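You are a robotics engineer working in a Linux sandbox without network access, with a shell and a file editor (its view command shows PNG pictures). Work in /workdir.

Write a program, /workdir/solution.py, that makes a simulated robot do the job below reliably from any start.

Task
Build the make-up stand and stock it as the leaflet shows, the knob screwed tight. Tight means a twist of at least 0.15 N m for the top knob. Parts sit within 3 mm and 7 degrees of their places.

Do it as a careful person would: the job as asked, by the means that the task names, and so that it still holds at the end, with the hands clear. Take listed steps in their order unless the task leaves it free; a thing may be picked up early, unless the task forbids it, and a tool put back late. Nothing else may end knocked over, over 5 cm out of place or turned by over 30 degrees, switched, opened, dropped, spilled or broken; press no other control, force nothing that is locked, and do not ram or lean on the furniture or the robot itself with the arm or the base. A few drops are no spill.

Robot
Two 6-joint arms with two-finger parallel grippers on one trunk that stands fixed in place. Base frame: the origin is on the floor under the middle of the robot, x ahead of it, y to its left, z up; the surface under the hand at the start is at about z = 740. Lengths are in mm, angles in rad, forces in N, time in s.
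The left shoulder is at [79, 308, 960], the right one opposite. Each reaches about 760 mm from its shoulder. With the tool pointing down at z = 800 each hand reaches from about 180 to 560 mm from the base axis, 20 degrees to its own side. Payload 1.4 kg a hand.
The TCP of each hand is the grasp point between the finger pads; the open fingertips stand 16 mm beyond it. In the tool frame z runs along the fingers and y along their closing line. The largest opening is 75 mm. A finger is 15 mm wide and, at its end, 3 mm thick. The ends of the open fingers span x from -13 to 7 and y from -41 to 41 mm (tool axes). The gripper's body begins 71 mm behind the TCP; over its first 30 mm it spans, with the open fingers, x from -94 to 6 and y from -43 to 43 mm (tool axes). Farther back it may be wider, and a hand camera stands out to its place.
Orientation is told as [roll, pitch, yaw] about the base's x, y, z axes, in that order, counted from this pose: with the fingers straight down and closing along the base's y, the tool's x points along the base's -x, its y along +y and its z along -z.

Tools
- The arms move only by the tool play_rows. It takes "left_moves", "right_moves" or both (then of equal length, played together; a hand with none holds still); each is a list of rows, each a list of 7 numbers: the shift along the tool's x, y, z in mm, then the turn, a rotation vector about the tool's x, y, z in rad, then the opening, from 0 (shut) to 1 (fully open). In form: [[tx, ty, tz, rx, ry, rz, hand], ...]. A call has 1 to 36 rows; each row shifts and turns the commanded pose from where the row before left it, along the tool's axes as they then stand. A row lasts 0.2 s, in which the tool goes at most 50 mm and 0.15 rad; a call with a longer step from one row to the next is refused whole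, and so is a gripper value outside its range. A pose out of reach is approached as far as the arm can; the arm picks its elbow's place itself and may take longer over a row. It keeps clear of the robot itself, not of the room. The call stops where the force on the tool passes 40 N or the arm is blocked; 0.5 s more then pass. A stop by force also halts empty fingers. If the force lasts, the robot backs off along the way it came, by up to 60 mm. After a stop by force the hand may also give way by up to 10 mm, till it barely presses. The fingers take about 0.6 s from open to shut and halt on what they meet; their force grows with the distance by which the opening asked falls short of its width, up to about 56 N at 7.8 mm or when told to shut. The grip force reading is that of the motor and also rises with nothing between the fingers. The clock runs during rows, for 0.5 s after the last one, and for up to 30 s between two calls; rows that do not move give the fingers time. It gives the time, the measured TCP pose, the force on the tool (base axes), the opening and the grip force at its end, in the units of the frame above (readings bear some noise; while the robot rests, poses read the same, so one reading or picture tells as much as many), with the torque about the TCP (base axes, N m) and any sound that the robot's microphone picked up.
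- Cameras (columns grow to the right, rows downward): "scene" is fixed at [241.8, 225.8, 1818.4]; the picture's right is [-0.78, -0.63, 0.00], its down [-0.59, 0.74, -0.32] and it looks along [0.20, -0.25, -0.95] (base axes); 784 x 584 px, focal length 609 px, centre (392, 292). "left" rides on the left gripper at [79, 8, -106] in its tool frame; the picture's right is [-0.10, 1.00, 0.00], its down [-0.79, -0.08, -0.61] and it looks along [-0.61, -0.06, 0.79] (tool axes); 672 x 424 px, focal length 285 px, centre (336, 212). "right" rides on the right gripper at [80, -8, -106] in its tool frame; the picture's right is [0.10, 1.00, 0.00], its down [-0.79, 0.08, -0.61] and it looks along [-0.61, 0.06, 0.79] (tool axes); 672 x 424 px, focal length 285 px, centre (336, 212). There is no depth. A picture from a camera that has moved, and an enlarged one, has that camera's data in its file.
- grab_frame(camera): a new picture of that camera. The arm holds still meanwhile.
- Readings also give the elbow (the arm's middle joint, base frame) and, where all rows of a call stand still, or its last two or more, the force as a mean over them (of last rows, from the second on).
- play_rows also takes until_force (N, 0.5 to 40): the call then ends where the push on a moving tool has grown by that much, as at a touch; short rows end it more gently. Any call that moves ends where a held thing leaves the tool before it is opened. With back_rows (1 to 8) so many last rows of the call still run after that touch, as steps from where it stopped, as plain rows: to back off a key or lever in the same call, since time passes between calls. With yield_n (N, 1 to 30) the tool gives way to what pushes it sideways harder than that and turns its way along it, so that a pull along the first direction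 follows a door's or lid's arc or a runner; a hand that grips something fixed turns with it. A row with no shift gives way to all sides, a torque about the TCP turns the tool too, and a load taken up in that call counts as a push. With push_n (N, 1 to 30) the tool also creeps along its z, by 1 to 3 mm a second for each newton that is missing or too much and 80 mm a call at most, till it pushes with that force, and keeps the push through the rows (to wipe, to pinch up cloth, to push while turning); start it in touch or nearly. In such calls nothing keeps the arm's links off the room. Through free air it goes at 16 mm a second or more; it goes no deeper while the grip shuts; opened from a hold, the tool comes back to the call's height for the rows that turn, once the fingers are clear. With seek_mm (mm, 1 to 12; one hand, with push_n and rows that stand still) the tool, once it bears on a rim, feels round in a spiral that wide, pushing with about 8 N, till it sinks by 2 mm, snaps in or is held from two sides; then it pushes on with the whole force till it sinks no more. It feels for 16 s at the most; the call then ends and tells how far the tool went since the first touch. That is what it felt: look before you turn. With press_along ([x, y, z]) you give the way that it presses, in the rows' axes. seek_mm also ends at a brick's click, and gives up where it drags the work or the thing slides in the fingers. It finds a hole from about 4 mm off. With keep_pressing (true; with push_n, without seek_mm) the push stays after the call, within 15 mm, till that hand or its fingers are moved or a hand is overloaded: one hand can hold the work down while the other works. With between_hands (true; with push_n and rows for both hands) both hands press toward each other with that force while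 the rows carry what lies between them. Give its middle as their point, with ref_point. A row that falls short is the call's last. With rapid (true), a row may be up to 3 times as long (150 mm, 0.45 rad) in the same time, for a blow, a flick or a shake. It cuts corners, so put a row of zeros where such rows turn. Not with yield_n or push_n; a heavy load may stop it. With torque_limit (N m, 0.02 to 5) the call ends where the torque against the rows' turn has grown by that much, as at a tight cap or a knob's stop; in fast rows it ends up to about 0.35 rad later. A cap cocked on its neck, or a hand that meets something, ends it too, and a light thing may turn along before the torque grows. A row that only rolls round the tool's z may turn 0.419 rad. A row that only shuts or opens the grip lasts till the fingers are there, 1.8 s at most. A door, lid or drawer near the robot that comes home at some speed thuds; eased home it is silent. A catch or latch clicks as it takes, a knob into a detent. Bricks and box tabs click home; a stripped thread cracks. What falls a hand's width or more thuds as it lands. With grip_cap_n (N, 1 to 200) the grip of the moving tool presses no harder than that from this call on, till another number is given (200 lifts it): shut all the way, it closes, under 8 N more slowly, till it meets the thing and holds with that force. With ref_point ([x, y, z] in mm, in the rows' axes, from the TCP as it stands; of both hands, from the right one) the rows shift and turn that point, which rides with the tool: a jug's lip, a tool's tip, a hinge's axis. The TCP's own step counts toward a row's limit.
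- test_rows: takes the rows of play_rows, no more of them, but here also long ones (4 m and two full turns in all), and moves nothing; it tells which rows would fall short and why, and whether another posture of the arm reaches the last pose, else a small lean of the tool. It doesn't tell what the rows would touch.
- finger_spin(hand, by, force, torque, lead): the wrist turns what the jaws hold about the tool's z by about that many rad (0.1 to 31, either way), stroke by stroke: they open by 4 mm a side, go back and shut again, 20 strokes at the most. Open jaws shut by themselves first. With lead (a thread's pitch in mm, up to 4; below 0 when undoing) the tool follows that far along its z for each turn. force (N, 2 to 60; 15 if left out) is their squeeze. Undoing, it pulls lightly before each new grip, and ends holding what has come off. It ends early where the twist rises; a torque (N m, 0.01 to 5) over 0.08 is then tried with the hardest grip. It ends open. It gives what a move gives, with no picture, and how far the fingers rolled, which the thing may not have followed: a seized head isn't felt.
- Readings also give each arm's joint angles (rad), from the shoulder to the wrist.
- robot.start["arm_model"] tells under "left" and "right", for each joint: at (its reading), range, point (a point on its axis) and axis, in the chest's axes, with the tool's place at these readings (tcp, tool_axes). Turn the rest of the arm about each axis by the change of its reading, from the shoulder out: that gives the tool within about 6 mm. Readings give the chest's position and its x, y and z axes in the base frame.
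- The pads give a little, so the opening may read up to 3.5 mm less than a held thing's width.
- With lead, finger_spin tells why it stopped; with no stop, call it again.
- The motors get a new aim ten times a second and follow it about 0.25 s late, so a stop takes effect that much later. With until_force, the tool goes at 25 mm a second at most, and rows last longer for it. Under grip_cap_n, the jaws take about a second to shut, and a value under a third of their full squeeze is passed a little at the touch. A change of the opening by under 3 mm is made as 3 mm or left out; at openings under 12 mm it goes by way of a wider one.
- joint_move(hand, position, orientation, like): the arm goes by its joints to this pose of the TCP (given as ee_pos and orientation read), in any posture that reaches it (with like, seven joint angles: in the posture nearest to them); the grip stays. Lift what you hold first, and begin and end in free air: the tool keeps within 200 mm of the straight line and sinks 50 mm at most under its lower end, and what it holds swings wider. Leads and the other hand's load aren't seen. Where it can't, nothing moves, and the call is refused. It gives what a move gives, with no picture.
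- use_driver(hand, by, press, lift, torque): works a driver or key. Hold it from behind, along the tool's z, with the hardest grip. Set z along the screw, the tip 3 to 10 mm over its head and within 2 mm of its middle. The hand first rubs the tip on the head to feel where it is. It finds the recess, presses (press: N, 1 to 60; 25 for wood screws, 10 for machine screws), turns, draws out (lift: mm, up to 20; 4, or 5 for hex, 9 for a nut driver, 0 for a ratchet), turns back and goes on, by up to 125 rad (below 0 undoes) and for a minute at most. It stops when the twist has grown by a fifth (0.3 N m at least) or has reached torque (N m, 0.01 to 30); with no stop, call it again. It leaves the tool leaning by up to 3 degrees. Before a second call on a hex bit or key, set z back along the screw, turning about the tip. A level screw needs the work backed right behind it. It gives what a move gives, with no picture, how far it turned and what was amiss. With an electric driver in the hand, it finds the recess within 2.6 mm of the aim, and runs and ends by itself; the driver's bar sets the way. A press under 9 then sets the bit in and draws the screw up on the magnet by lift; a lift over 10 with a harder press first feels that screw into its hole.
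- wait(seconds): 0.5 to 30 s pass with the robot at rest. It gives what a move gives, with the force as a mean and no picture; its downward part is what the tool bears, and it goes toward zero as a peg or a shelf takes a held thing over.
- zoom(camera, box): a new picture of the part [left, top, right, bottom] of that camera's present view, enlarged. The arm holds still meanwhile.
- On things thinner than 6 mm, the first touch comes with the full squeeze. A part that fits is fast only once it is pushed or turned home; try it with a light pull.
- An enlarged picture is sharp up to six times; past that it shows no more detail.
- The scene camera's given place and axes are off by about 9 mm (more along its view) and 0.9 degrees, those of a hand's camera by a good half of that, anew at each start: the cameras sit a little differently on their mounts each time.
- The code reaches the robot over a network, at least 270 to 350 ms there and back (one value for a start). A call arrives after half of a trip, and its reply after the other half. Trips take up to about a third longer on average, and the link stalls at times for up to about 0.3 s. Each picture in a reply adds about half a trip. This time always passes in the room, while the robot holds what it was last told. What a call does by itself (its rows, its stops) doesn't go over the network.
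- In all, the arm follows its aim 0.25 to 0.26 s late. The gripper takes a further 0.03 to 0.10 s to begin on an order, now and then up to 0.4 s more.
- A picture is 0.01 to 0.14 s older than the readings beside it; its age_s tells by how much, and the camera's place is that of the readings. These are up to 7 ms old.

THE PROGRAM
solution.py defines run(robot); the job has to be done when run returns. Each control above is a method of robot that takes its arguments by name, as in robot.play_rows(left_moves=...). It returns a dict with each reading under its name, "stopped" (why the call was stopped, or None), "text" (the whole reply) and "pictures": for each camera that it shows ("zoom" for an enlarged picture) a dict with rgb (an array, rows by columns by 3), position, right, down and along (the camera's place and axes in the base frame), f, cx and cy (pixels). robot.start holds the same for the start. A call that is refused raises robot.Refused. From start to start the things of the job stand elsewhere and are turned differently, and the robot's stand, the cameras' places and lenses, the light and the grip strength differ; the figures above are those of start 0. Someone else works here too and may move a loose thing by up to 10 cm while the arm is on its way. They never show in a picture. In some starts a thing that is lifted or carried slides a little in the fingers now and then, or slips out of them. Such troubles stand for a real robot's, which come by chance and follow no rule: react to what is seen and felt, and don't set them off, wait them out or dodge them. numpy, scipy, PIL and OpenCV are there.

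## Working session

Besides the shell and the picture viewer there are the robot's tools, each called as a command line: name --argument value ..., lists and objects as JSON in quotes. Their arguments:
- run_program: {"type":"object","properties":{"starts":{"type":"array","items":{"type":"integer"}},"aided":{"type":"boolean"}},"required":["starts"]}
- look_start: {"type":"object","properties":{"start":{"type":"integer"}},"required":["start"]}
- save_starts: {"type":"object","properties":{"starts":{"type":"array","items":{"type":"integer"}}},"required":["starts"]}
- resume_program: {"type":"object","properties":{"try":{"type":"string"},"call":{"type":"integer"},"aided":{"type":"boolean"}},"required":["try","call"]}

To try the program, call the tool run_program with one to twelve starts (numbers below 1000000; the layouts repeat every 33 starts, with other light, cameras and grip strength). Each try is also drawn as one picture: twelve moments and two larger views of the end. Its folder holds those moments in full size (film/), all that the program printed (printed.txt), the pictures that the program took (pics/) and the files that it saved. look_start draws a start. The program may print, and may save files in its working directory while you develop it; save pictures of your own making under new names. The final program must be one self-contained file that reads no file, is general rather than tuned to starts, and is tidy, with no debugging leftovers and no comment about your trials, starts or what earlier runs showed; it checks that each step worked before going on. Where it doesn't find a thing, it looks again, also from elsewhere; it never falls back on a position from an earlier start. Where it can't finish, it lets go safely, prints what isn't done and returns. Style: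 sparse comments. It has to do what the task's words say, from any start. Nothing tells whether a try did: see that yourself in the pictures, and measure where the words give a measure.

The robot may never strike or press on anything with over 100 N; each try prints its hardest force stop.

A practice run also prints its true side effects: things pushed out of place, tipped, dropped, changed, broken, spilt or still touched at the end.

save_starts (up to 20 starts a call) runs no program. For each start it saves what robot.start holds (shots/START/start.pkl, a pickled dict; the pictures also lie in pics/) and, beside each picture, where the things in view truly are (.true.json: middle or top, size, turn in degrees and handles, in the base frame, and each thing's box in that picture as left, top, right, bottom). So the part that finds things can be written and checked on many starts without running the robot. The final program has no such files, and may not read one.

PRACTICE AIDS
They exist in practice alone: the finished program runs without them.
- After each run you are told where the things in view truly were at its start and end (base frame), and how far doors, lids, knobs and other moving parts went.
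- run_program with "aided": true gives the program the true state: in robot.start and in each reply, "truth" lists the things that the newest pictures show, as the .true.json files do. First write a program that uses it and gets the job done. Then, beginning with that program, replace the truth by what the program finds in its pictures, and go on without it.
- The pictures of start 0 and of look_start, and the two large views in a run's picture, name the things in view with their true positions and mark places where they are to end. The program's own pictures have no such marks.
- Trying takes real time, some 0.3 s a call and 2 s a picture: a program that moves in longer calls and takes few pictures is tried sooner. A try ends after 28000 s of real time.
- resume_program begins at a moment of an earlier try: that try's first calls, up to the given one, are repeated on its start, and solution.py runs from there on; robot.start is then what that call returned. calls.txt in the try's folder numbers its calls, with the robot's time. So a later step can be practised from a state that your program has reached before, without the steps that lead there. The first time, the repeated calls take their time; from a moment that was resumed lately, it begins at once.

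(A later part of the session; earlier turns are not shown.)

run_program --starts '[13,46,49,39,44,34,35,38,45,52,50,74]'

```text
start 13: the program ran to its end; ended at 1196 s after 624 calls; force stops 0; side effects: none; picture: runs/037_start13/film.png
truly, at the start (base frame, mm): large tier middle [425.0, 258.0, 750.0], turned 173.0 degrees; small tier middle [390.0, -151.0, 753.0], turned -77.0 degrees; divider panel middle [343.0, 410.0, 786.0], turned -90.0 degrees; night cream jar middle [230.0, 442.0, 759.0], turned -159.0 degrees; nail varnish bottle middle [495.0, 13.0, 774.0], turned -88.0 degrees; navy lipstick middle [514.0, -200.0, 776.0], turned 152.0 degrees; divider panel middle [381.0, 410.0, 786.0], turned -90.0 degrees; night cream jar middle [365.0, 499.0, 759.0], turned 149.0 degrees; nail varnish bottle middle [233.0, -336.0, 774.0], turned 56.0 degrees; navy lipstick middle [522.0, -71.0, 776.0], turned 3.0 degrees; divider panel middle [419.0, 410.0, 786.0], turned -90.0 degrees; night cream jar middle [234.0, -114.0, 759.0], turned -164.0 degrees; nail varnish bottle middle [265.0, -169.0, 774.0], turned 0.0 degrees; navy lipstick middle [521.0, -292.0, 776.0], turned -14.0 degrees; divider panel middle [457.0, 410.0, 786.0], turned -90.0 degrees; night cream jar middle [527.0, 73.0, 759.0], turned -62.0 degrees
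truly, at the end (base frame, mm): large tier middle [398.0, 54.0, 764.0], turned 59.0 degrees; small tier middle [398.0, 55.0, 847.0], turned -31.0 degrees; divider panel middle [357.0, 79.0, 796.0], turned 149.0 degrees; nail varnish bottle middle [353.0, 83.0, 872.0], turned -143.0 degrees; navy lipstick middle [384.0, 106.0, 874.0], turned -152.0 degrees; divider panel middle [439.0, 30.0, 796.0], turned 149.0 degrees; night cream jar middle [412.0, 1.0, 777.0], turned 36.0 degrees; nail varnish bottle middle [370.0, 9.0, 872.0], turned 67.0 degrees; navy lipstick middle [449.0, 67.0, 874.0], turned 29.0 degrees; divider panel middle [373.0, 14.0, 796.0], turned 59.0 degrees; night cream jar middle [344.0, 40.0, 777.0], turned 103.0 degrees; nail varnish bottle middle [426.0, 100.0, 872.0], turned 35.0 degrees; navy lipstick middle [410.0, 3.0, 874.0], turned 18.0 degrees; divider panel middle [422.0, 96.0, 796.0], turned 59.0 degrees; night cream jar middle [384.0, 108.0, 777.0], turned -66.0 degrees; nail varnish bottle middle [443.0, 28.0, 872.0], turned -45.0 degrees
The stand is built and stocked, and its knob is tight.
missing [] seated 19 real 2102 624 229

start 46: the program ran to its end; ended at 1205 s after 614 calls; force stops 0; side effects: none; picture: runs/037_start46/film.png
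truly, at the start (base frame, mm): large tier middle [425.0, 258.0, 750.0], turned 173.0 degrees; small tier middle [390.0, -151.0, 753.0], turned -77.0 degrees; divider panel middle [343.0, 410.0, 786.0], turned -90.0 degrees; night cream jar middle [230.0, 442.0, 759.0], turned -159.0 degrees; nail varnish bottle middle [495.0, 13.0, 774.0], turned -88.0 degrees; navy lipstick middle [514.0, -200.0, 776.0], turned 152.0 degrees; divider panel middle [381.0, 410.0, 786.0], turned -90.0 degrees; night cream jar middle [365.0, 499.0, 759.0], turned 149.0 degrees; nail varnish bottle middle [233.0, -336.0, 774.0], turned 56.0 degrees; navy lipstick middle [522.0, -71.0, 776.0], turned 3.0 degrees; divider panel middle [419.0, 410.0, 786.0], turned -90.0 degrees; night cream jar middle [234.0, -114.0, 759.0], turned -164.0 degrees; nail varnish bottle middle [265.0, -169.0, 774.0], turned 0.0 degrees; navy lipstick middle [521.0, -292.0, 776.0], turned -14.0 degrees; divider panel middle [457.0, 410.0, 786.0], turned -90.0 degrees; night cream jar middle [527.0, 73.0, 759.0], turned -62.0 degrees
truly, at the end (base frame, mm): large tier middle [396.0, 52.0, 764.0], turned 81.0 degrees; small tier middle [396.0, 52.0, 847.0], turned -11.0 degrees; divider panel middle [349.0, 59.0, 796.0], turned 171.0 degrees; night cream jar middle [352.0, 19.0, 777.0], turned -39.0 degrees; nail varnish bottle middle [406.0, 105.0, 872.0], turned -68.0 degrees; navy lipstick middle [366.0, 96.0, 874.0], turned 168.0 degrees; night cream jar middle [429.0, 7.0, 777.0], turned 59.0 degrees; nail varnish bottle middle [387.0, -1.0, 872.0], turned 63.0 degrees; navy lipstick middle [439.0, 82.0, 874.0], turned 49.0 degrees; divider panel middle [388.0, 5.0, 796.0], turned 81.0 degrees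; nail varnish bottle middle [448.0, 43.0, 872.0], turned 50.0 degrees; navy lipstick middle [426.0, 8.0, 874.0], turned 27.0 degrees; divider panel middle [404.0, 99.0, 796.0], turned 81.0 degrees; night cream jar middle [364.0, 96.0, 777.0], turned -44.0 degrees; nail varnish bottle middle [343.0, 61.0, 872.0], turned -109.0 degrees; navy lipstick middle [352.0, 22.0, 874.0], turned -52.0 degrees
The stand is built and stocked, and its knob is tight.
missing [] seated 19 real 2110 614 223

start 49: the program ran to its end; ended at 1419 s after 727 calls; force stops 0; side effects: none; picture: runs/037_start49/film.png
truly, at the start (base frame, mm): large tier middle [489.0, 310.0, 750.0], turned 166.0 degrees; small tier middle [464.0, -72.0, 753.0], turned -106.0 degrees; divider panel middle [415.0, 475.0, 786.0], turned -78.0 degrees; night cream jar middle [304.0, 465.0, 759.0], turned 35.0 degrees; nail varnish bottle middle [321.0, 168.0, 774.0], turned 167.0 degrees; navy lipstick middle [335.0, -300.0, 776.0], turned 9.0 degrees; divider panel middle [452.0, 483.0, 786.0], turned -78.0 degrees; night cream jar middle [337.0, 342.0, 759.0], turned 51.0 degrees; nail varnish bottle middle [300.0, -124.0, 774.0], turned -67.0 degrees; navy lipstick middle [277.0, -74.0, 776.0], turned -6.0 degrees; divider panel middle [489.0, 491.0, 786.0], turned -78.0 degrees; night cream jar middle [587.0, 157.0, 759.0], turned -71.0 degrees; nail varnish bottle middle [313.0, -249.0, 774.0], turned 24.0 degrees; navy lipstick middle [409.0, -192.0, 776.0], turned -38.0 degrees; divider panel middle [526.0, 499.0, 786.0], turned -78.0 degrees; night cream jar middle [256.0, 299.0, 759.0], turned 30.0 degrees
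truly, at the end (base frame, mm): large tier middle [416.0, 100.0, 764.0], turned -13.0 degrees; small tier middle [417.0, 101.0, 847.0], turned 167.0 degrees; divider panel middle [369.0, 111.0, 796.0], turned -13.0 degrees; night cream jar middle [386.0, 147.0, 777.0], turned 122.0 degrees; nail varnish bottle middle [468.0, 89.0, 872.0], turned -165.0 degrees; navy lipstick middle [371.0, 72.0, 874.0], turned 28.0 degrees; night cream jar middle [368.0, 69.0, 777.0], turned 11.0 degrees; nail varnish bottle middle [429.0, 153.0, 872.0], turned -26.0 degrees; navy lipstick middle [461.0, 129.0, 874.0], turned 51.0 degrees; night cream jar middle [463.0, 130.0, 777.0], turned 177.0 degrees; nail varnish bottle middle [365.0, 113.0, 872.0], turned 59.0 degrees; navy lipstick middle [445.0, 55.0, 874.0], turned -10.0 degrees; divider panel middle [427.0, 146.0, 796.0], turned 77.0 degrees; nail varnish bottle middle [404.0, 48.0, 872.0], turned -73.0 degrees; navy lipstick middle [389.0, 146.0, 874.0], turned 62.0 degrees; top knob middle [416.0, 100.0, 875.0], turned -90.0 degrees
The stand is built and stocked, and its knob is tight.
missing [] seated 19 real 2460 727 276

start 39: the program ran to its end; ended at 1190 s after 611 calls; force stops 0; side effects: none; picture: runs/037_start39/film.png
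truly, at the start (base frame, mm): large tier middle [470.0, 310.0, 750.0], turned -87.0 degrees; small tier middle [480.0, -85.0, 753.0], turned -79.0 degrees; divider panel middle [368.0, 451.0, 786.0], turned -68.0 degrees; night cream jar middle [304.0, 449.0, 759.0], turned -62.0 degrees; nail varnish bottle middle [573.0, 134.0, 774.0], turned 74.0 degrees; navy lipstick middle [550.0, 56.0, 776.0], turned -134.0 degrees; divider panel middle [404.0, 466.0, 786.0], turned -68.0 degrees; night cream jar middle [633.0, 479.0, 759.0], turned -90.0 degrees; nail varnish bottle middle [286.0, -201.0, 774.0], turned -147.0 degrees; navy lipstick middle [298.0, -253.0, 776.0], turned 112.0 degrees; divider panel middle [439.0, 480.0, 786.0], turned -68.0 degrees; night cream jar middle [289.0, 189.0, 759.0], turned 97.0 degrees; nail varnish bottle middle [313.0, -81.0, 774.0], turned -168.0 degrees; navy lipstick middle [431.0, -358.0, 776.0], turned 19.0 degrees; divider panel middle [474.0, 494.0, 786.0], turned -68.0 degrees; night cream jar middle [325.0, 24.0, 759.0], turned -63.0 degrees
truly, at the end (base frame, mm): large tier middle [441.0, 99.0, 764.0], turned -107.0 degrees; small tier middle [442.0, 99.0, 847.0], turned -16.0 degrees; divider panel middle [427.0, 53.0, 796.0], turned 73.0 degrees; night cream jar middle [490.0, 125.0, 777.0], turned -69.0 degrees; nail varnish bottle middle [493.0, 85.0, 872.0], turned 82.0 degrees; navy lipstick middle [417.0, 146.0, 874.0], turned -171.0 degrees; night cream jar middle [414.0, 147.0, 777.0], turned -162.0 degrees; nail varnish bottle middle [426.0, 48.0, 872.0], turned -110.0 degrees; navy lipstick middle [489.0, 124.0, 874.0], turned 164.0 degrees; divider panel middle [456.0, 145.0, 796.0], turned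 73.0 degrees; night cream jar middle [392.0, 72.0, 777.0], turned 40.0 degrees; nail varnish bottle middle [391.0, 115.0, 872.0], turned -125.0 degrees; navy lipstick middle [395.0, 74.0, 874.0], turned 59.0 degrees; divider panel middle [396.0, 112.0, 796.0], turned 163.0 degrees; night cream jar middle [469.0, 49.0, 777.0], turned -47.0 degrees; nail varnish bottle middle [457.0, 150.0, 872.0], turned -171.0 degrees
The stand is built and stocked, and its knob is tight.
missing [] seated 19 real 2114 611 222

start 44: the program ran to its end; ended at 1222 s after 654 calls; force stops 0; side effects: none; picture: runs/037_start44/film.png
truly, at the start (base frame, mm): large tier middle [495.0, 145.0, 750.0], turned -85.0 degrees; small tier middle [417.0, -233.0, 753.0], turned -86.0 degrees; divider panel middle [441.0, 303.0, 786.0], turned -76.0 degrees; night cream jar middle [347.0, 159.0, 759.0], turned -161.0 degrees; nail varnish bottle middle [458.0, -368.0, 774.0], turned -69.0 degrees; navy lipstick middle [553.0, -77.0, 776.0], turned -50.0 degrees; divider panel middle [478.0, 313.0, 786.0], turned -76.0 degrees; night cream jar middle [599.0, 9.0, 759.0], turned 8.0 degrees; nail varnish bottle middle [591.0, -195.0, 774.0], turned 33.0 degrees; navy lipstick middle [391.0, -342.0, 776.0], turned 175.0 degrees; divider panel middle [515.0, 322.0, 786.0], turned -76.0 degrees; night cream jar middle [309.0, 417.0, 759.0], turned -121.0 degrees; nail varnish bottle middle [511.0, -512.0, 774.0], turned 53.0 degrees; navy lipstick middle [446.0, -464.0, 776.0], turned 71.0 degrees; divider panel middle [552.0, 332.0, 786.0], turned -76.0 degrees; night cream jar middle [299.0, -77.0, 759.0], turned 137.0 degrees
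truly, at the end (base frame, mm): large tier middle [437.0, -49.0, 764.0], turned -105.0 degrees; small tier middle [438.0, -49.0, 847.0], turned -106.0 degrees; divider panel middle [391.0, -36.0, 796.0], turned -15.0 degrees; night cream jar middle [389.0, -78.0, 777.0], turned 168.0 degrees; nail varnish bottle middle [422.0, -100.0, 872.0], turned -31.0 degrees; navy lipstick middle [485.0, -23.0, 874.0], turned -92.0 degrees; divider panel middle [450.0, -3.0, 796.0], turned -105.0 degrees; night cream jar middle [486.0, -20.0, 777.0], turned -80.0 degrees; nail varnish bottle middle [488.0, -64.0, 872.0], turned 47.0 degrees; navy lipstick middle [464.0, -96.0, 874.0], turned -126.0 degrees; divider panel middle [425.0, -96.0, 796.0], turned -105.0 degrees; nail varnish bottle middle [453.0, 2.0, 872.0], turned 127.0 degrees; navy lipstick middle [412.0, -2.0, 874.0], turned 118.0 degrees; divider panel middle [484.0, -62.0, 796.0], turned -15.0 degrees; night cream jar middle [466.0, -96.0, 777.0], turned -32.0 degrees; nail varnish bottle middle [386.0, -33.0, 872.0], turned -108.0 degrees
The stand is built and stocked, and its knob is tight.
missing [] seated 19 real 2138 654 241

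start 34: the program ran to its end; ended at 1211 s after 612 calls; force stops 0; side effects: none; picture: runs/037_start34/film.png
truly, at the start (base frame, mm): large tier middle [553.0, 284.0, 750.0], turned 2.0 degrees; small tier middle [589.0, -160.0, 753.0], turned 177.0 degrees; divider panel middle [452.0, 461.0, 786.0], turned -98.0 degrees; night cream jar middle [666.0, 449.0, 759.0], turned 64.0 degrees; nail varnish bottle middle [594.0, 29.0, 774.0], turned -178.0 degrees; navy lipstick middle [347.0, -249.0, 776.0], turned -141.0 degrees; divider panel middle [490.0, 455.0, 786.0], turned -98.0 degrees; night cream jar middle [420.0, 364.0, 759.0], turned -118.0 degrees; nail varnish bottle middle [715.0, -188.0, 774.0], turned 85.0 degrees; navy lipstick middle [406.0, -210.0, 776.0], turned -142.0 degrees; divider panel middle [528.0, 450.0, 786.0], turned -98.0 degrees; night cream jar middle [349.0, 356.0, 759.0], turned -121.0 degrees; nail varnish bottle middle [383.0, -396.0, 774.0], turned 66.0 degrees; navy lipstick middle [479.0, -356.0, 776.0], turned 98.0 degrees; divider panel middle [565.0, 445.0, 786.0], turned -98.0 degrees; night cream jar middle [361.0, -80.0, 759.0], turned 85.0 degrees
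truly, at the end (base frame, mm): large tier middle [404.0, 5.0, 764.0], turned 54.0 degrees; small tier middle [404.0, 5.0, 847.0], turned -126.0 degrees; divider panel middle [375.0, -32.0, 796.0], turned -126.0 degrees; night cream jar middle [348.0, -4.0, 777.0], turned 65.0 degrees; nail varnish bottle middle [448.0, -26.0, 872.0], turned -177.0 degrees; navy lipstick middle [412.0, -47.0, 874.0], turned -127.0 degrees; divider panel middle [365.0, 34.0, 796.0], turned 144.0 degrees; nail varnish bottle middle [435.0, 48.0, 872.0], turned 140.0 degrees; navy lipstick middle [351.0, -2.0, 874.0], turned -85.0 degrees; divider panel middle [443.0, -22.0, 796.0], turned 144.0 degrees; nail varnish bottle middle [361.0, 36.0, 872.0], turned 125.0 degrees; navy lipstick middle [395.0, 57.0, 874.0], turned 173.0 degrees; night cream jar middle [412.0, -49.0, 777.0], turned 148.0 degrees; nail varnish bottle middle [373.0, -37.0, 872.0], turned 98.0 degrees; navy lipstick middle [457.0, 14.0, 874.0], turned 80.0 degrees; top knob middle [404.0, 5.0, 875.0], turned -74.0 degrees
The stand is built and stocked, and its knob is tight.
missing [] seated 19 real 2078 612 224

start 35: the program ran to its end; ended at 1317 s after 658 calls; force stops 0; side effects: none; picture: runs/037_start35/film.png
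truly, at the start (base frame, mm): large tier middle [537.0, 88.0, 750.0], turned -85.0 degrees; small tier middle [520.0, -275.0, 753.0], turned -95.0 degrees; divider panel middle [449.0, 256.0, 786.0], turned -81.0 degrees; night cream jar middle [361.0, 271.0, 759.0], turned 10.0 degrees; nail varnish bottle middle [347.0, -42.0, 774.0], turned 129.0 degrees; navy lipstick middle [637.0, -313.0, 776.0], turned -164.0 degrees; divider panel middle [486.0, 261.0, 786.0], turned -81.0 degrees; night cream jar middle [355.0, 147.0, 759.0], turned -95.0 degrees; nail varnish bottle middle [340.0, -123.0, 774.0], turned 139.0 degrees; navy lipstick middle [672.0, -396.0, 776.0], turned -1.0 degrees; divider panel middle [524.0, 267.0, 786.0], turned -81.0 degrees; night cream jar middle [479.0, 369.0, 759.0], turned -8.0 degrees; nail varnish bottle middle [453.0, -491.0, 774.0], turned -75.0 degrees; navy lipstick middle [358.0, -279.0, 776.0], turned 105.0 degrees; divider panel middle [562.0, 273.0, 786.0], turned -81.0 degrees; night cream jar middle [343.0, 61.0, 759.0], turned -155.0 degrees
truly, at the end (base frame, mm): large tier middle [460.0, 47.0, 764.0], turned -126.0 degrees; small tier middle [460.0, 47.0, 847.0], turned -126.0 degrees; divider panel middle [420.0, 75.0, 796.0], turned -36.0 degrees; night cream jar middle [470.0, -9.0, 777.0], turned 24.0 degrees; nail varnish bottle middle [491.0, 91.0, 872.0], turned 146.0 degrees; navy lipstick middle [453.0, 100.0, 874.0], turned -114.0 degrees; divider panel middle [488.0, 86.0, 796.0], turned -126.0 degrees; night cream jar middle [406.0, 38.0, 777.0], turned -136.0 degrees; nail varnish bottle middle [502.0, 16.0, 872.0], turned 162.0 degrees; navy lipstick middle [512.0, 55.0, 874.0], turned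 79.0 degrees; divider panel middle [431.0, 8.0, 796.0], turned -126.0 degrees; night cream jar middle [450.0, 102.0, 777.0], turned -102.0 degrees; nail varnish bottle middle [417.0, 79.0, 872.0], turned -5.0 degrees; navy lipstick middle [407.0, 40.0, 874.0], turned 161.0 degrees; divider panel middle [499.0, 18.0, 796.0], turned -36.0 degrees; nail varnish bottle middle [428.0, 5.0, 872.0], turned -49.0 degrees
The stand is built and stocked, and its knob is tight.
missing [] seated 19 real 2269 658 240

start 38: the program ran to its end; ended at 1420 s after 753 calls; force stops 0; side effects: none; picture: runs/037_start38/film.png
truly, at the start (base frame, mm): large tier middle [565.0, 327.0, 750.0], turned -88.0 degrees; small tier middle [646.0, -75.0, 753.0], turned -79.0 degrees; divider panel middle [486.0, 477.0, 786.0], turned -92.0 degrees; night cream jar middle [660.0, 506.0, 759.0], turned 32.0 degrees; nail varnish bottle middle [452.0, -169.0, 774.0], turned 47.0 degrees; navy lipstick middle [420.0, -270.0, 776.0], turned 101.0 degrees; divider panel middle [524.0, 476.0, 786.0], turned -92.0 degrees; night cream jar middle [405.0, 306.0, 759.0], turned -26.0 degrees; nail varnish bottle middle [393.0, 178.0, 774.0], turned -153.0 degrees; navy lipstick middle [509.0, -361.0, 776.0], turned -99.0 degrees; divider panel middle [562.0, 474.0, 786.0], turned -92.0 degrees; night cream jar middle [709.0, 241.0, 759.0], turned -100.0 degrees; nail varnish bottle middle [441.0, 29.0, 774.0], turned 159.0 degrees; navy lipstick middle [610.0, -339.0, 776.0], turned 54.0 degrees; divider panel middle [600.0, 473.0, 786.0], turned -92.0 degrees; night cream jar middle [408.0, 404.0, 759.0], turned -158.0 degrees
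truly, at the end (base frame, mm): large tier middle [525.0, 107.0, 764.0], turned -82.0 degrees; small tier middle [525.0, 107.0, 847.0], turned -81.0 degrees; divider panel middle [572.0, 114.0, 796.0], turned -172.0 degrees; night cream jar middle [559.0, 152.0, 777.0], turned -141.0 degrees; nail varnish bottle middle [578.0, 114.0, 872.0], turned 82.0 degrees; navy lipstick middle [568.0, 76.0, 874.0], turned -172.0 degrees; divider panel middle [518.0, 155.0, 796.0], turned 98.0 degrees; nail varnish bottle middle [517.0, 159.0, 872.0], turned -126.0 degrees; navy lipstick middle [483.0, 139.0, 874.0], turned -36.0 degrees; divider panel middle [476.0, 101.0, 796.0], turned -172.0 degrees; night cream jar middle [480.0, 140.0, 777.0], turned -137.0 degrees; nail varnish bottle middle [532.0, 55.0, 872.0], turned 178.0 degrees; navy lipstick middle [494.0, 64.0, 874.0], turned 105.0 degrees; nail varnish bottle middle [473.0, 99.0, 872.0], turned 95.0 degrees; navy lipstick middle [556.0, 150.0, 874.0], turned 168.0 degrees; top knob middle [525.0, 107.0, 875.0], turned 123.0 degrees
The stand is built and stocked, and its knob is tight.
missing [] seated 19 real 2461 753 274

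start 45: the program ran to its end; ended at 1935 s after 965 calls; force stops 0; side effects: none; picture: runs/037_start45/film.png
truly, at the start (base frame, mm): large tier middle [591.0, 247.0, 750.0], turned 4.0 degrees; small tier middle [519.0, -166.0, 753.0], turned -112.0 degrees; divider panel middle [460.0, 396.0, 786.0], turned -77.0 degrees; night cream jar middle [380.0, 342.0, 759.0], turned -165.0 degrees; nail varnish bottle middle [438.0, -32.0, 774.0], turned 107.0 degrees; navy lipstick middle [602.0, -389.0, 776.0], turned -6.0 degrees; divider panel middle [497.0, 404.0, 786.0], turned -77.0 degrees; night cream jar middle [720.0, 414.0, 759.0], turned 109.0 degrees; nail varnish bottle middle [412.0, 180.0, 774.0], turned -147.0 degrees; navy lipstick middle [673.0, -35.0, 776.0], turned -166.0 degrees; divider panel middle [534.0, 413.0, 786.0], turned -77.0 degrees; night cream jar middle [379.0, 3.0, 759.0], turned 76.0 degrees; nail varnish bottle middle [718.0, -161.0, 774.0], turned -89.0 degrees; navy lipstick middle [374.0, -386.0, 776.0], turned -142.0 degrees; divider panel middle [571.0, 421.0, 786.0], turned -77.0 degrees; night cream jar middle [343.0, 250.0, 759.0], turned 132.0 degrees
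truly, at the end (base frame, mm): large tier middle [498.0, 69.0, 764.0], turned -40.0 degrees; small tier middle [498.0, 68.0, 847.0], turned -40.0 degrees; divider panel middle [528.0, 105.0, 796.0], turned 49.0 degrees; night cream jar middle [503.0, 13.0, 777.0], turned -21.0 degrees; nail varnish bottle middle [464.0, 28.0, 872.0], turned 85.0 degrees; navy lipstick middle [492.0, 120.0, 874.0], turned 17.0 degrees; divider panel middle [467.0, 32.0, 796.0], turned -130.0 degrees; night cream jar middle [493.0, 124.0, 777.0], turned 1.0 degrees; nail varnish bottle middle [531.0, 108.0, 872.0], turned 179.0 degrees; navy lipstick middle [551.0, 73.0, 874.0], turned -124.0 degrees; divider panel middle [461.0, 99.0, 796.0], turned 140.0 degrees; night cream jar middle [552.0, 74.0, 777.0], turned -135.0 degrees; nail varnish bottle middle [457.0, 102.0, 872.0], turned -58.0 degrees; navy lipstick middle [445.0, 63.0, 874.0], turned -77.0 degrees; divider panel middle [534.0, 38.0, 796.0], turned -40.0 degrees; night cream jar middle [442.0, 63.0, 777.0], turned -171.0 degrees
The stand is built and stocked, and its knob is tight.
missing [] seated 19 real 3291 965 390

start 52: the program ran to its end; ended at 1202 s after 645 calls; force stops 0; side effects: none; picture: runs/037_start52/film.png
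truly, at the start (base frame, mm): large tier middle [574.0, 247.0, 750.0], turned -96.0 degrees; small tier middle [573.0, -156.0, 753.0], turned -63.0 degrees; divider panel middle [443.0, 399.0, 786.0], turned -92.0 degrees; night cream jar middle [421.0, 274.0, 759.0], turned -21.0 degrees; nail varnish bottle middle [591.0, 26.0, 774.0], turned 170.0 degrees; navy lipstick middle [525.0, -312.0, 776.0], turned -154.0 degrees; divider panel middle [480.0, 397.0, 786.0], turned -92.0 degrees; night cream jar middle [692.0, 414.0, 759.0], turned 162.0 degrees; nail varnish bottle middle [342.0, 5.0, 774.0], turned 15.0 degrees; navy lipstick middle [398.0, -315.0, 776.0], turned 76.0 degrees; divider panel middle [518.0, 396.0, 786.0], turned -92.0 degrees; night cream jar middle [355.0, 202.0, 759.0], turned -142.0 degrees; nail varnish bottle middle [587.0, -320.0, 774.0], turned -84.0 degrees; navy lipstick middle [481.0, -335.0, 776.0], turned -17.0 degrees; divider panel middle [556.0, 394.0, 786.0], turned -92.0 degrees; night cream jar middle [348.0, 114.0, 759.0], turned 68.0 degrees
truly, at the end (base frame, mm): large tier middle [460.0, 28.0, 764.0], turned -21.0 degrees; small tier middle [460.0, 29.0, 847.0], turned -110.0 degrees; divider panel middle [442.0, -16.0, 796.0], turned -111.0 degrees; nail varnish bottle middle [510.0, 10.0, 872.0], turned -162.0 degrees; navy lipstick middle [481.0, -20.0, 874.0], turned -125.0 degrees; divider panel middle [415.0, 45.0, 796.0], turned 159.0 degrees; night cream jar middle [408.0, 4.0, 777.0], turned 176.0 degrees; nail varnish bottle middle [477.0, 79.0, 872.0], turned 60.0 degrees; navy lipstick middle [412.0, 6.0, 874.0], turned 99.0 degrees; divider panel middle [504.0, 11.0, 796.0], turned 159.0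 degrees; night cream jar middle [483.0, -22.0, 777.0], turned -89.0 degrees; nail varnish bottle middle [410.0, 47.0, 872.0], turned -33.0 degrees; navy lipstick middle [437.0, 77.0, 874.0], turned 0.0 degrees; divider panel middle [477.0, 74.0, 796.0], turned -111.0 degrees; nail varnish bottle middle [441.0, -21.0, 872.0], turned -69.0 degrees; navy lipstick middle [509.0, 51.0, 874.0], turned 79.0 degrees
The stand is built and stocked, and its knob is tight.
missing [] seated 19 real 2089 645 236

start 50: the program ran to its end; ended at 1298 s after 658 calls; force stops 0; side effects: none; picture: runs/037_start50/film.png
truly, at the start (base frame, mm): large tier middle [507.0, 124.0, 750.0], turned -177.0 degrees; small tier middle [446.0, -261.0, 753.0], turned 87.0 degrees; divider panel middle [393.0, 310.0, 786.0], turned -90.0 degrees; night cream jar middle [329.0, 292.0, 759.0], turned 119.0 degrees; nail varnish bottle middle [334.0, 103.0, 774.0], turned -29.0 degrees; navy lipstick middle [329.0, -485.0, 776.0], turned -78.0 degrees; divider panel middle [431.0, 310.0, 786.0], turned -90.0 degrees; night cream jar middle [560.0, 283.0, 759.0], turned 81.0 degrees; nail varnish bottle middle [328.0, -234.0, 774.0], turned 144.0 degrees; navy lipstick middle [628.0, -211.0, 776.0], turned -102.0 degrees; divider panel middle [469.0, 310.0, 786.0], turned -90.0 degrees; night cream jar middle [300.0, -127.0, 759.0], turned 143.0 degrees; nail varnish bottle middle [381.0, -405.0, 774.0], turned 136.0 degrees; navy lipstick middle [625.0, -418.0, 776.0], turned -1.0 degrees; divider panel middle [507.0, 310.0, 786.0], turned -90.0 degrees; night cream jar middle [552.0, -27.0, 759.0], turned 149.0 degrees
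truly, at the end (base frame, mm): large tier middle [364.0, -22.0, 764.0], turned 164.0 degrees; small tier middle [363.0, -21.0, 847.0], turned 74.0 degrees; divider panel middle [318.0, -9.0, 796.0], turned 164.0 degrees; nail varnish bottle middle [378.0, 30.0, 872.0], turned -65.0 degrees; navy lipstick middle [388.0, -68.0, 874.0], turned 4.0 degrees; divider panel middle [377.0, 24.0, 796.0], turned 74.0 degrees; night cream jar middle [336.0, 26.0, 777.0], turned 21.0 degrees; nail varnish bottle middle [348.0, -72.0, 872.0], turned 168.0 degrees; navy lipstick middle [337.0, 25.0, 874.0], turned -93.0 degrees; divider panel middle [350.0, -69.0, 796.0], turned 74.0 degrees; night cream jar middle [391.0, -70.0, 777.0], turned -3.0 degrees; nail varnish bottle middle [415.0, -37.0, 872.0], turned 178.0 degrees; navy lipstick middle [317.0, -47.0, 874.0], turned 38.0 degrees; divider panel middle [410.0, -35.0, 796.0], turned 164.0 degrees; night cream jar middle [316.0, -50.0, 777.0], turned 129.0 degrees; nail varnish bottle middle [312.0, -7.0, 872.0], turned -5.0 degrees
The stand is built and stocked, and its knob is tight.
missing [] seated 19 real 2271 658 243

start 74: the program ran to its end; ended at 1185 s after 640 calls; force stops 0; side effects: none; picture: runs/037_start74/film.png
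truly, at the start (base frame, mm): large tier middle [481.0, 228.0, 750.0], turned -87.0 degrees; small tier middle [414.0, -126.0, 753.0], turned -179.0 degrees; divider panel middle [418.0, 425.0, 786.0], turned -60.0 degrees; night cream jar middle [313.0, 436.0, 759.0], turned 61.0 degrees; nail varnish bottle middle [270.0, -229.0, 774.0], turned -148.0 degrees; navy lipstick middle [490.0, -356.0, 776.0], turned -28.0 degrees; divider panel middle [451.0, 445.0, 786.0], turned -60.0 degrees; night cream jar middle [286.0, 344.0, 759.0], turned -147.0 degrees; nail varnish bottle middle [429.0, -320.0, 774.0], turned -173.0 degrees; navy lipstick middle [582.0, -284.0, 776.0], turned 42.0 degrees; divider panel middle [484.0, 464.0, 786.0], turned -60.0 degrees; night cream jar middle [590.0, -31.0, 759.0], turned 42.0 degrees; nail varnish bottle middle [466.0, -266.0, 774.0], turned 58.0 degrees; navy lipstick middle [642.0, -196.0, 776.0], turned 24.0 degrees; divider panel middle [517.0, 483.0, 786.0], turned -60.0 degrees; night cream jar middle [292.0, -112.0, 759.0], turned -62.0 degrees
truly, at the end (base frame, mm): large tier middle [441.0, 53.0, 764.0], turned -120.0 degrees; small tier middle [441.0, 54.0, 847.0], turned -120.0 degrees; divider panel middle [418.0, 11.0, 796.0], turned -121.0 degrees; night cream jar middle [388.0, 38.0, 777.0], turned -138.0 degrees; nail varnish bottle middle [467.0, 101.0, 872.0], turned -100.0 degrees; navy lipstick middle [455.0, 2.0, 874.0], turned 6.0 degrees; divider panel middle [400.0, 77.0, 796.0], turned -30.0 degrees; nail varnish bottle middle [394.0, 80.0, 872.0], turned -118.0 degrees; navy lipstick middle [427.0, 105.0, 874.0], turned 100.0 degrees; divider panel middle [466.0, 96.0, 796.0], turned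 -120.0 degrees; night cream jar middle [457.0, -1.0, 777.0], turned 65.0 degrees; nail varnish bottle middle [487.0, 29.0, 872.0], turned 89.0 degrees; navy lipstick middle [492.0, 69.0, 874.0], turned 64.0 degrees; divider panel middle [483.0, 29.0, 796.0], turned -30.0 degrees; night cream jar middle [426.0, 107.0, 777.0], turned -63.0 degrees; nail varnish bottle middle [414.0, 9.0, 872.0], turned -90.0 degrees
The stand is built and stocked, and its knob is tight.
missing [] seated 19 real 2106 640 241
```

```bash
cd /workdir; for d in runs/037_*; do echo "== $d"; grep -h "TROUBLE\|BUG\|REFUSED\|found\|thud\|crack" $d/log.txt | cut -c1-160 | head -8; echo "again $(grep -c ' again' $d/log.txt) blocked $(grep -c ' blocked' $d/log.txt) jam $(grep -c ' jam' $d/log.txt)"; grep "knob h" $d/log.txt | tail -3 | cut -c1-90; done
```

```text
== runs/037_start13
again 1 blocked 0 jam 0
## c431 t874 knob h -0.00 [381.8  58.6] -10.4 twist 0.61
## c433 t876 knob h -0.17 [383.7  59.7] -31.7 twist 0.76
## c436 t881 knob h -0.07 [385.4  61.2] -31.3 twist 0.05
== runs/037_start34
again 1 blocked 0 jam 0
## c431 t907 knob h 1.65 [396.2   6. ] 67.5 twist 0.49
## c433 t910 knob h 1.21 [396.4   6.6] 54.3 twist 0.71
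## c436 t914 knob h 1.34 [396.9   5.6] 54.5 twist -0.11
== runs/037_start35
again 1 blocked 0 jam 0
## c471 t999 knob h 0.45 [448.6  52. ] -8.4 twist 0.36
## c473 t1002 knob h 0.35 [448.3  51.4] -36.3 twist 0.67
## c476 t1006 knob h 0.49 [449.7  52.1] -36.0 twist 0.01
== runs/037_start38
## c691 t1309 TROUBLE it is gone
## c703 t1332 found lipstick [ 600.3 -354.4  776. ] 0.009851762889942942
again 0 blocked 1 jam 0
## c544 t1084 knob h 0.30 [529.3  91.2] 30.6 twist 0.34
## c546 t1087 knob h 0.29 [529.   94.4] 6.0 twist 0.68
## c549 t1091 knob h 0.31 [529.7  96. ] 6.4 twist -0.11
== runs/037_start39
again 0 blocked 0 jam 0
## c433 t886 knob h -0.33 [431.1 105.8] -0.1 twist 0.61
## c435 t889 knob h -0.50 [431.8 104.7] -16.3 twist 0.73
## c438 t894 knob h -0.46 [433.4 105.3] -15.9 twist -0.03
== runs/037_start44
## c30 t82 TROUBLE stopped in row 3 (left hand): the held thing left the tool; the commanded pose is now the measured one
## c581 t1096 TROUBLE it is gone
again 1 blocked 0 jam 0
## c460 t908 knob h 0.20 [427.2 -57.3] -3.3 twist 0.47
## c462 t911 knob h -0.00 [426.2 -56.8] -17.3 twist 0.27
## c465 t915 knob h -0.01 [426.  -55.7] -17.0 twist 0.03
== runs/037_start45
## c107 t216 TROUBLE something is in the way
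## c140 t275 found varnish [413.5  45.3 753.2] 90.00671909751267
## c301 t584 found varnish [401.9  38.3 753.2] 90.00330439743546
## c401 t778 found varnish [392.5  31.6 753.2] 90.00444346108519
## c488 t946 found varnish [370.2  15.8 753.2] 90.00826564375072
## c660 t1394 TROUBLE the stand is not where it was
## c692 t1454 TROUBLE the stand is not where it was
## c724 t1514 TROUBLE the stand is not where it was
again 1 blocked 0 jam 0
## c617 t1296 knob h 0.19 [492.3  74.2] -29.4 twist 0.39
## c619 t1299 knob h -0.05 [493.1  74.9] -39.7 twist 0.67
## c622 t1304 knob h 0.05 [494.1  76.3] -39.3 twist -0.05
== runs/037_start46
again 1 blocked 1 jam 0
## c422 t876 knob h 0.20 [381.7  58.7] -4.7 twist 0.26
## c424 t878 knob h -0.29 [383.2  58.7] -10.2 twist 0.67
## c427 t882 knob h -0.29 [384.4  60.1] -9.8 twist 0.04
== runs/037_start49
  c213 t388 play l n12 [461.4 205.  898.8] F [-1.1 -0.1 -0.2] tz 0.03 gap 0.0 43.0  stopped in row 7 (left hand): the held thing left the tool; the commanded po
## c213 t388 TROUBLE stopped in row 7 (left hand): the held thing left the tool; the commanded pose is now the measured one
## c226 t412 found jar [466.2 264.3 759. ] 0.002328133970199418
## c286 t531 TROUBLE it does not go in
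again 6 blocked 5 jam 0
## c526 t1076 knob h 1.96 [423.2 118.7] -86.8 twist -0.02
## c530 t1082 knob h 1.51 [423.3 117. ] -101.9 twist 0.29
## c533 t1087 knob h 1.63 [422.9 116.8] -102.0 twist -0.05
== runs/037_start50
## c458 t949 TROUBLE stopped in row 5 (right hand): the held thing left the tool; the commanded pose is now the measured one
again 0 blocked 0 jam 0
## c475 t980 knob h 0.40 [374.4 -28.5] -14.7 twist 0.64
## c477 t983 knob h 0.56 [375.4 -29.2] -17.7 twist 0.69
## c480 t987 knob h 0.77 [375.4 -28.9] -17.4 twist -0.03
== runs/037_start52
again 0 blocked 0 jam 0
## c465 t914 knob h 1.15 [444.8  29.4] 85.5 twist 0.25
## c467 t916 knob h 1.02 [446.2  30.1] 69.5 twist 0.39
## c470 t920 knob h 1.17 [446.8  31.2] 69.8 twist -0.07
== runs/037_start74
again 0 blocked 0 jam 0
## c449 t886 knob h 0.16 [426.8  52. ] -10.8 twist 0.63
## c451 t889 knob h 0.06 [426.5  54. ] -29.8 twist 0.48
## c454 t893 knob h 0.15 [427.9  55.6] -29.4 twist -0.01
```

View /workdir/runs/037_start45/film.png

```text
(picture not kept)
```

```bash
cd /workdir; cat tmp/lg.sh; W=230 tmp/lg.sh 037_start45 84 125
```

```text
#!/bin/bash
# lg.sh run from to
sed -E 's/ +(left|right) joints allow.*//; s/ +/ /g; s/\[ /[/g' /workdir/runs/$1/log.txt | awk -v a=$2 -v b=$3 '{if(match($0,/^ ?c[0-9]+ /)){n=substr($1,2)+0} if(n>=a&&n<=b)print}' | cut -c1-${W:-170}
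 c84 t171 play l n3 [541. 103.5 840.7] F [-1.8 0.3 1.1] tz -0.01 gap 4.0 58.0 
 p39 left f464 lar:0.91/496/s1/d1.0 pan*:0.98/49/s0/d0.4
## c85 t171 look True True [-0.3 -0.4 8.9] [-0.2 -0. -0. ]
 c86 t174 play l n6 [539.6 108.2 842.6] F [10.9 -4.4 -0.5] tz 0.07 gap 4.0 57.8 
## c86 t174 wedge [4.5 0.2] [5.6 0.5 10.4]
 c87 t176 play l n5 [540.4 107.5 835.4] F [4.8 -1.3 1.4] tz 0.01 gap 4.0 57.9 
 p40 left f490 lar:0.92/488/s6/d2.6 pan*:0.98/44/s0/d0.1
## c88 t176 look True True [2.1 0.1 3.7] [0. 0. -0.3]
 c89 t180 play l n14 [540.7 97.3 827.4] F [-10.9 4.4 0.2] tz -0.08 gap 4.0 57.4 
 c90 t181 play l n1 [541.5 97.8 826.3] F [3.4 -1.2 2.1] tz -0.08 gap 26.0 0.1 
 c91 t184 play l n7 [540.5 113. 869.1] F [1.2 -0.8 -3. ] tz 0.07 gap 26.0 0.0 
 p41 left f285 lar:0.90/497/s5/d2.9 bas:0.94/93/s1/d0.7 pan:0.97/61/s1/d1.6
## c92 t184 put [-0.5 -0. -0.9] [0.1 0.5 -0.3]
 c93 t189 play l n19 [447. 48.3 918.2] F [6.5 -4.3 -0.4] tz -0.05 gap 75.0 0.0 
 p42 left f396 lar:0.90/479/s5/d4.5 bas:0.98/94/s1/d0.1 pan:0.98/56/s1/d2.1
## c94 t189 confirm 0.98 [1.4 -0.5 0.1]
CHECKPOINT 94 real 410
 p43 scene f786 lar:0.82/528/s1/d2.0 rac:0.90/321/s2/d2.4 sma:0.96/360/s1/d0.2 bas:0.96/89/s1/d1.1 kno:1.00/33/s0/d0.3 jar:0.85/97/s0/d0.9 jar:0.84/95/s0/d0.7 jar:0.82/97/s0/d0.8 jar:0.83/95/s0/d0.7 var:0.91/87/s0/d0.8 var:0.81/86
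## c95 t189 MOVE panel [528.4 420. ] left lean 15 score 30 to [489.5 56.1 758. ]
 c96 t196 play l n14 [537.2 387.7 862.1] F [2. -0.8 1.5] tz -0.06 gap 18.6 0.1 
 p44 left f285 rac:0.94/277/s2/d1.5 pan:1.00/45/s0/d0.1 pan:0.99/74/s0/d0.1 pan:0.96/51/s1/d0.2 jar:0.78/96/s1/d0.8 jar:0.77/97/s0/d0.4
## c97 t196 seen True [0.1 0.2 -0. ]
 c98 t198 play l n4 [538.6 395.5 841.7] F [-0.9 0.3 3.4] tz -0.01 gap 18.6 0.0 
 p45 left f516 pan:0.96/74/s3/d2.0
 c100 t201 play l n5 [536.3 402.9 810.6] F [-8.3 -2.4 1. ] tz 0.03 gap 18.6 0.0 
## c100 t201 at grasp [0.8 -1.1 1.2] [-0.1 0.5 -0.6]
 c101 t202 play l n1 [536.2 403.3 810.6] F [0.9 -1.2 2.6] tz 0.05 gap 4.0 57.6 
## c101 t202 gap 4.0 of 5
 c102 t204 play l n6 [537.7 402.1 830.8] F [0.9 -0.3 -2.6] tz -0.02 gap 4.0 58.2 
 p46 left f442 pan*:0.98/57/s0/d1.0
 c104 t210 play l n20 [456.5 50.6 888.4] F [0.6 -1. 2.2] tz 0.04 gap 4.0 58.1 
 p47 left f285 lar:0.89/371/s2/d1.9 sma:0.99/493/s3/d1.5 bas:0.94/16/s0/d0.0 pan*:0.90/62/s0/d0.7 pan:0.96/57/s0/d0.5 jar:0.85/96/s2/d1.9 var:0.79/85/s0/d0.5 var:0.47/76/s0/d0.3 var:0.79/81/s0/d0.3 lip:0.84/75/s0/d0.2 ?var:0.66/0.
## c105 t210 look True True [13.5 -1.8 66.3] [-0.3 0.4 0.8]
 c106 t214 play l n9 [463.7 39.4 867.2] F [-0.9 -0.6 15.9] tz 0.02 gap 4.0 58.4 
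 c107 t216 play l n8 [465.1 39. 878.2] F [1. -1.1 -2.9] tz 0.01 gap 4.0 58.0 
## c107 t216 TROUBLE something is in the way
 c108 t222 play l n20 [460.7 382.7 839.5] F [-5.5 -1.4 1.3] tz -0.08 gap 4.0 57.8 
 p48 left f285 rac:0.98/216/s4/d2.2 pan:1.00/50/s0/d0.1 pan*:0.89/57/s1/d2.0 pan:1.00/47/s0/d0.0 jar:0.74/95/s2/d1.6
## c109 t222 look True True [-4.7 2.3 28.5] [0. 2.3 -0.7]
 c110 t225 play l n7 [463.8 384.7 831.3] F [-0.5 0. 2.2] tz -0.07 gap 4.0 57.8 
 c111 t227 play l n6 [461.3 384.1 827.7] F [0.3 0.3 2.2] tz -0.05 gap 4.0 58.3 
 p49 left f499 rac:0.94/187/s3/d1.5 pan*:0.93/59/s1/d0.3
## c112 t227 look True True [1.2 1.6 17.5] [0. 0.5 0.2]
 c113 t230 play l n6 [463. 382.6 829.1] F [-2.9 -0.3 1.9] tz -0.02 gap 4.0 58.4 
 p50 left f496 rac:0.95/194/s2/d0.5 pan*:0.98/57/s0/d0.2
## c114 t230 look True True [0.5 -0. 19.5] [-0.1 -0.1 0. ]
 c115 t232 play l n5 [462.7 382.5 817.8] F [-0.6 0.5 2.3] tz -0.1 gap 4.0 57.8 
 p51 left f513 rac:0.94/187/s2/d0.5 pan*:0.98/45/s0/d0.2
## c116 t232 look True True [0.7 -0.2 7.8] [-0.2 -0.1 0. ]
 c117 t234 play l n4 [462.1 382.4 809. ] F [-0.4 1.1 4.8] tz -0.03 gap 4.0 58.1 
 c118 t237 play l n1 [462.4 382.8 809.8] F [0.9 -0.1 0.7] tz -0.02 gap 26.0 0.0 
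 c119 t239 play l n7 [464.1 369.5 852.9] F [-0.5 0.8 -1.7] tz -0.04 gap 26.0 0.2 
 p52 left f285 rac:0.92/269/s2/d1.2 pan:1.00/49/s0/d0.2 pan:1.00/74/s1/d1.6 pan:1.00/39/s0/d0.1
## c120 t239 put [0.1 0.2 -0.3] [-0. 0.4 -0.2]
 c121 t243 play l n9 [446.6 359.1 886.2] F [7.2 1.3 -0.7] tz 0.08 gap 75.0 0.1 
 p53 left f417 rac:0.96/204/s1/d0.9 pan:1.00/37/s0/d0.4 pan:1.00/50/s0/d0.1 pan:1.00/45/s0/d0.2
## c122 t243 confirm 1.00 [0.2 0.3 -0.3]
 p54 left f285 rac:0.98/203/s0/d0.3 pan:0.97/36/s0/d0.3 pan:1.00/50/s0/d0.1 pan:1.00/45/s0/d0.2 jar:0.93/27/s1/d0.9 jar:0.87/75/s1/d1.3
 c124 t247 play l n9 [230.8 463.2 988.9] F [3.3 2.8 1.2] tz 0.1 gap 75.0 0.0 
 p55 scene f1638 sma:1.00/512/s1/d4.1 bas:0.06/32/s0/d0.2 kno:0.96/50/s0/d0.1 var:0.90/87/s0/d0.2 var:1.00/20/s0/d0.2 lip:0.91/96/s0/d0.7 lip:0.91/96/s0/d0.2 lip:0.90/96/s0/d0.3 lip:0.97/36/s0/d0.1
 p56 scene f1348 lar:0.87/511/s85/d3.6 lar:0.92/512/s1/d3.8 sma:1.00/513/s1/d2.9 bas:0.97/90/s0/d0.2 kno:0.96/50/s0/d0.1 pan:0.87/53/s1/d0.2 jar:0.82/97/s0/d1.0 var:0.91/87/s0/d0.2 var:0.09/87/s0/d0.4 var:0.86/81/s0/d0.2 var:0.86/
 p57 scene f1057 lar:0.87/523/s1/d2.2 rac:0.86/271/s3/d3.0 sma:0.98/513/s0/d1.8 bas:0.94/71/s0/d0.1 kno:0.96/50/s0/d0.2 pan:1.00/39/s0/d0.2 pan:0.83/60/s1/d0.4 pan:1.00/57/s0/d0.2 pan:0.85/54/s0/d0.1 jar:0.84/97/s0/d0.9 jar:0.83/9
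 p58 scene f872 lar:0.82/523/s1/d2.0 rac:0.87/323/s2/d2.5 sma:0.99/513/s0/d0.6 bas:0.96/89/s0/d0.3 kno:0.96/50/s0/d0.3 pan:0.98/51/s0/d0.2 pan:0.78/64/s0/d0.3 pan:1.00/64/s0/d0.2 pan:0.85/54/s0/d0.1 jar:0.85/97/s0/d0.9 jar:0.85/95
CHECKPOINT 128 real 506
 p59 scene f786 lar:0.80/523/s1/d1.5 rac:0.86/325/s2/d2.9 sma:0.96/513/s0/d0.1 bas:0.96/90/s0/d0.4 kno:0.94/50/s0/d0.3 jar:0.86/97/s0/d0.8 jar:0.82/95/s0/d0.7 jar:0.81/97/s0/d0.8 jar:0.83/95/s0/d0.7 var:0.91/87/s0/d0.7 var:0.88/86
```

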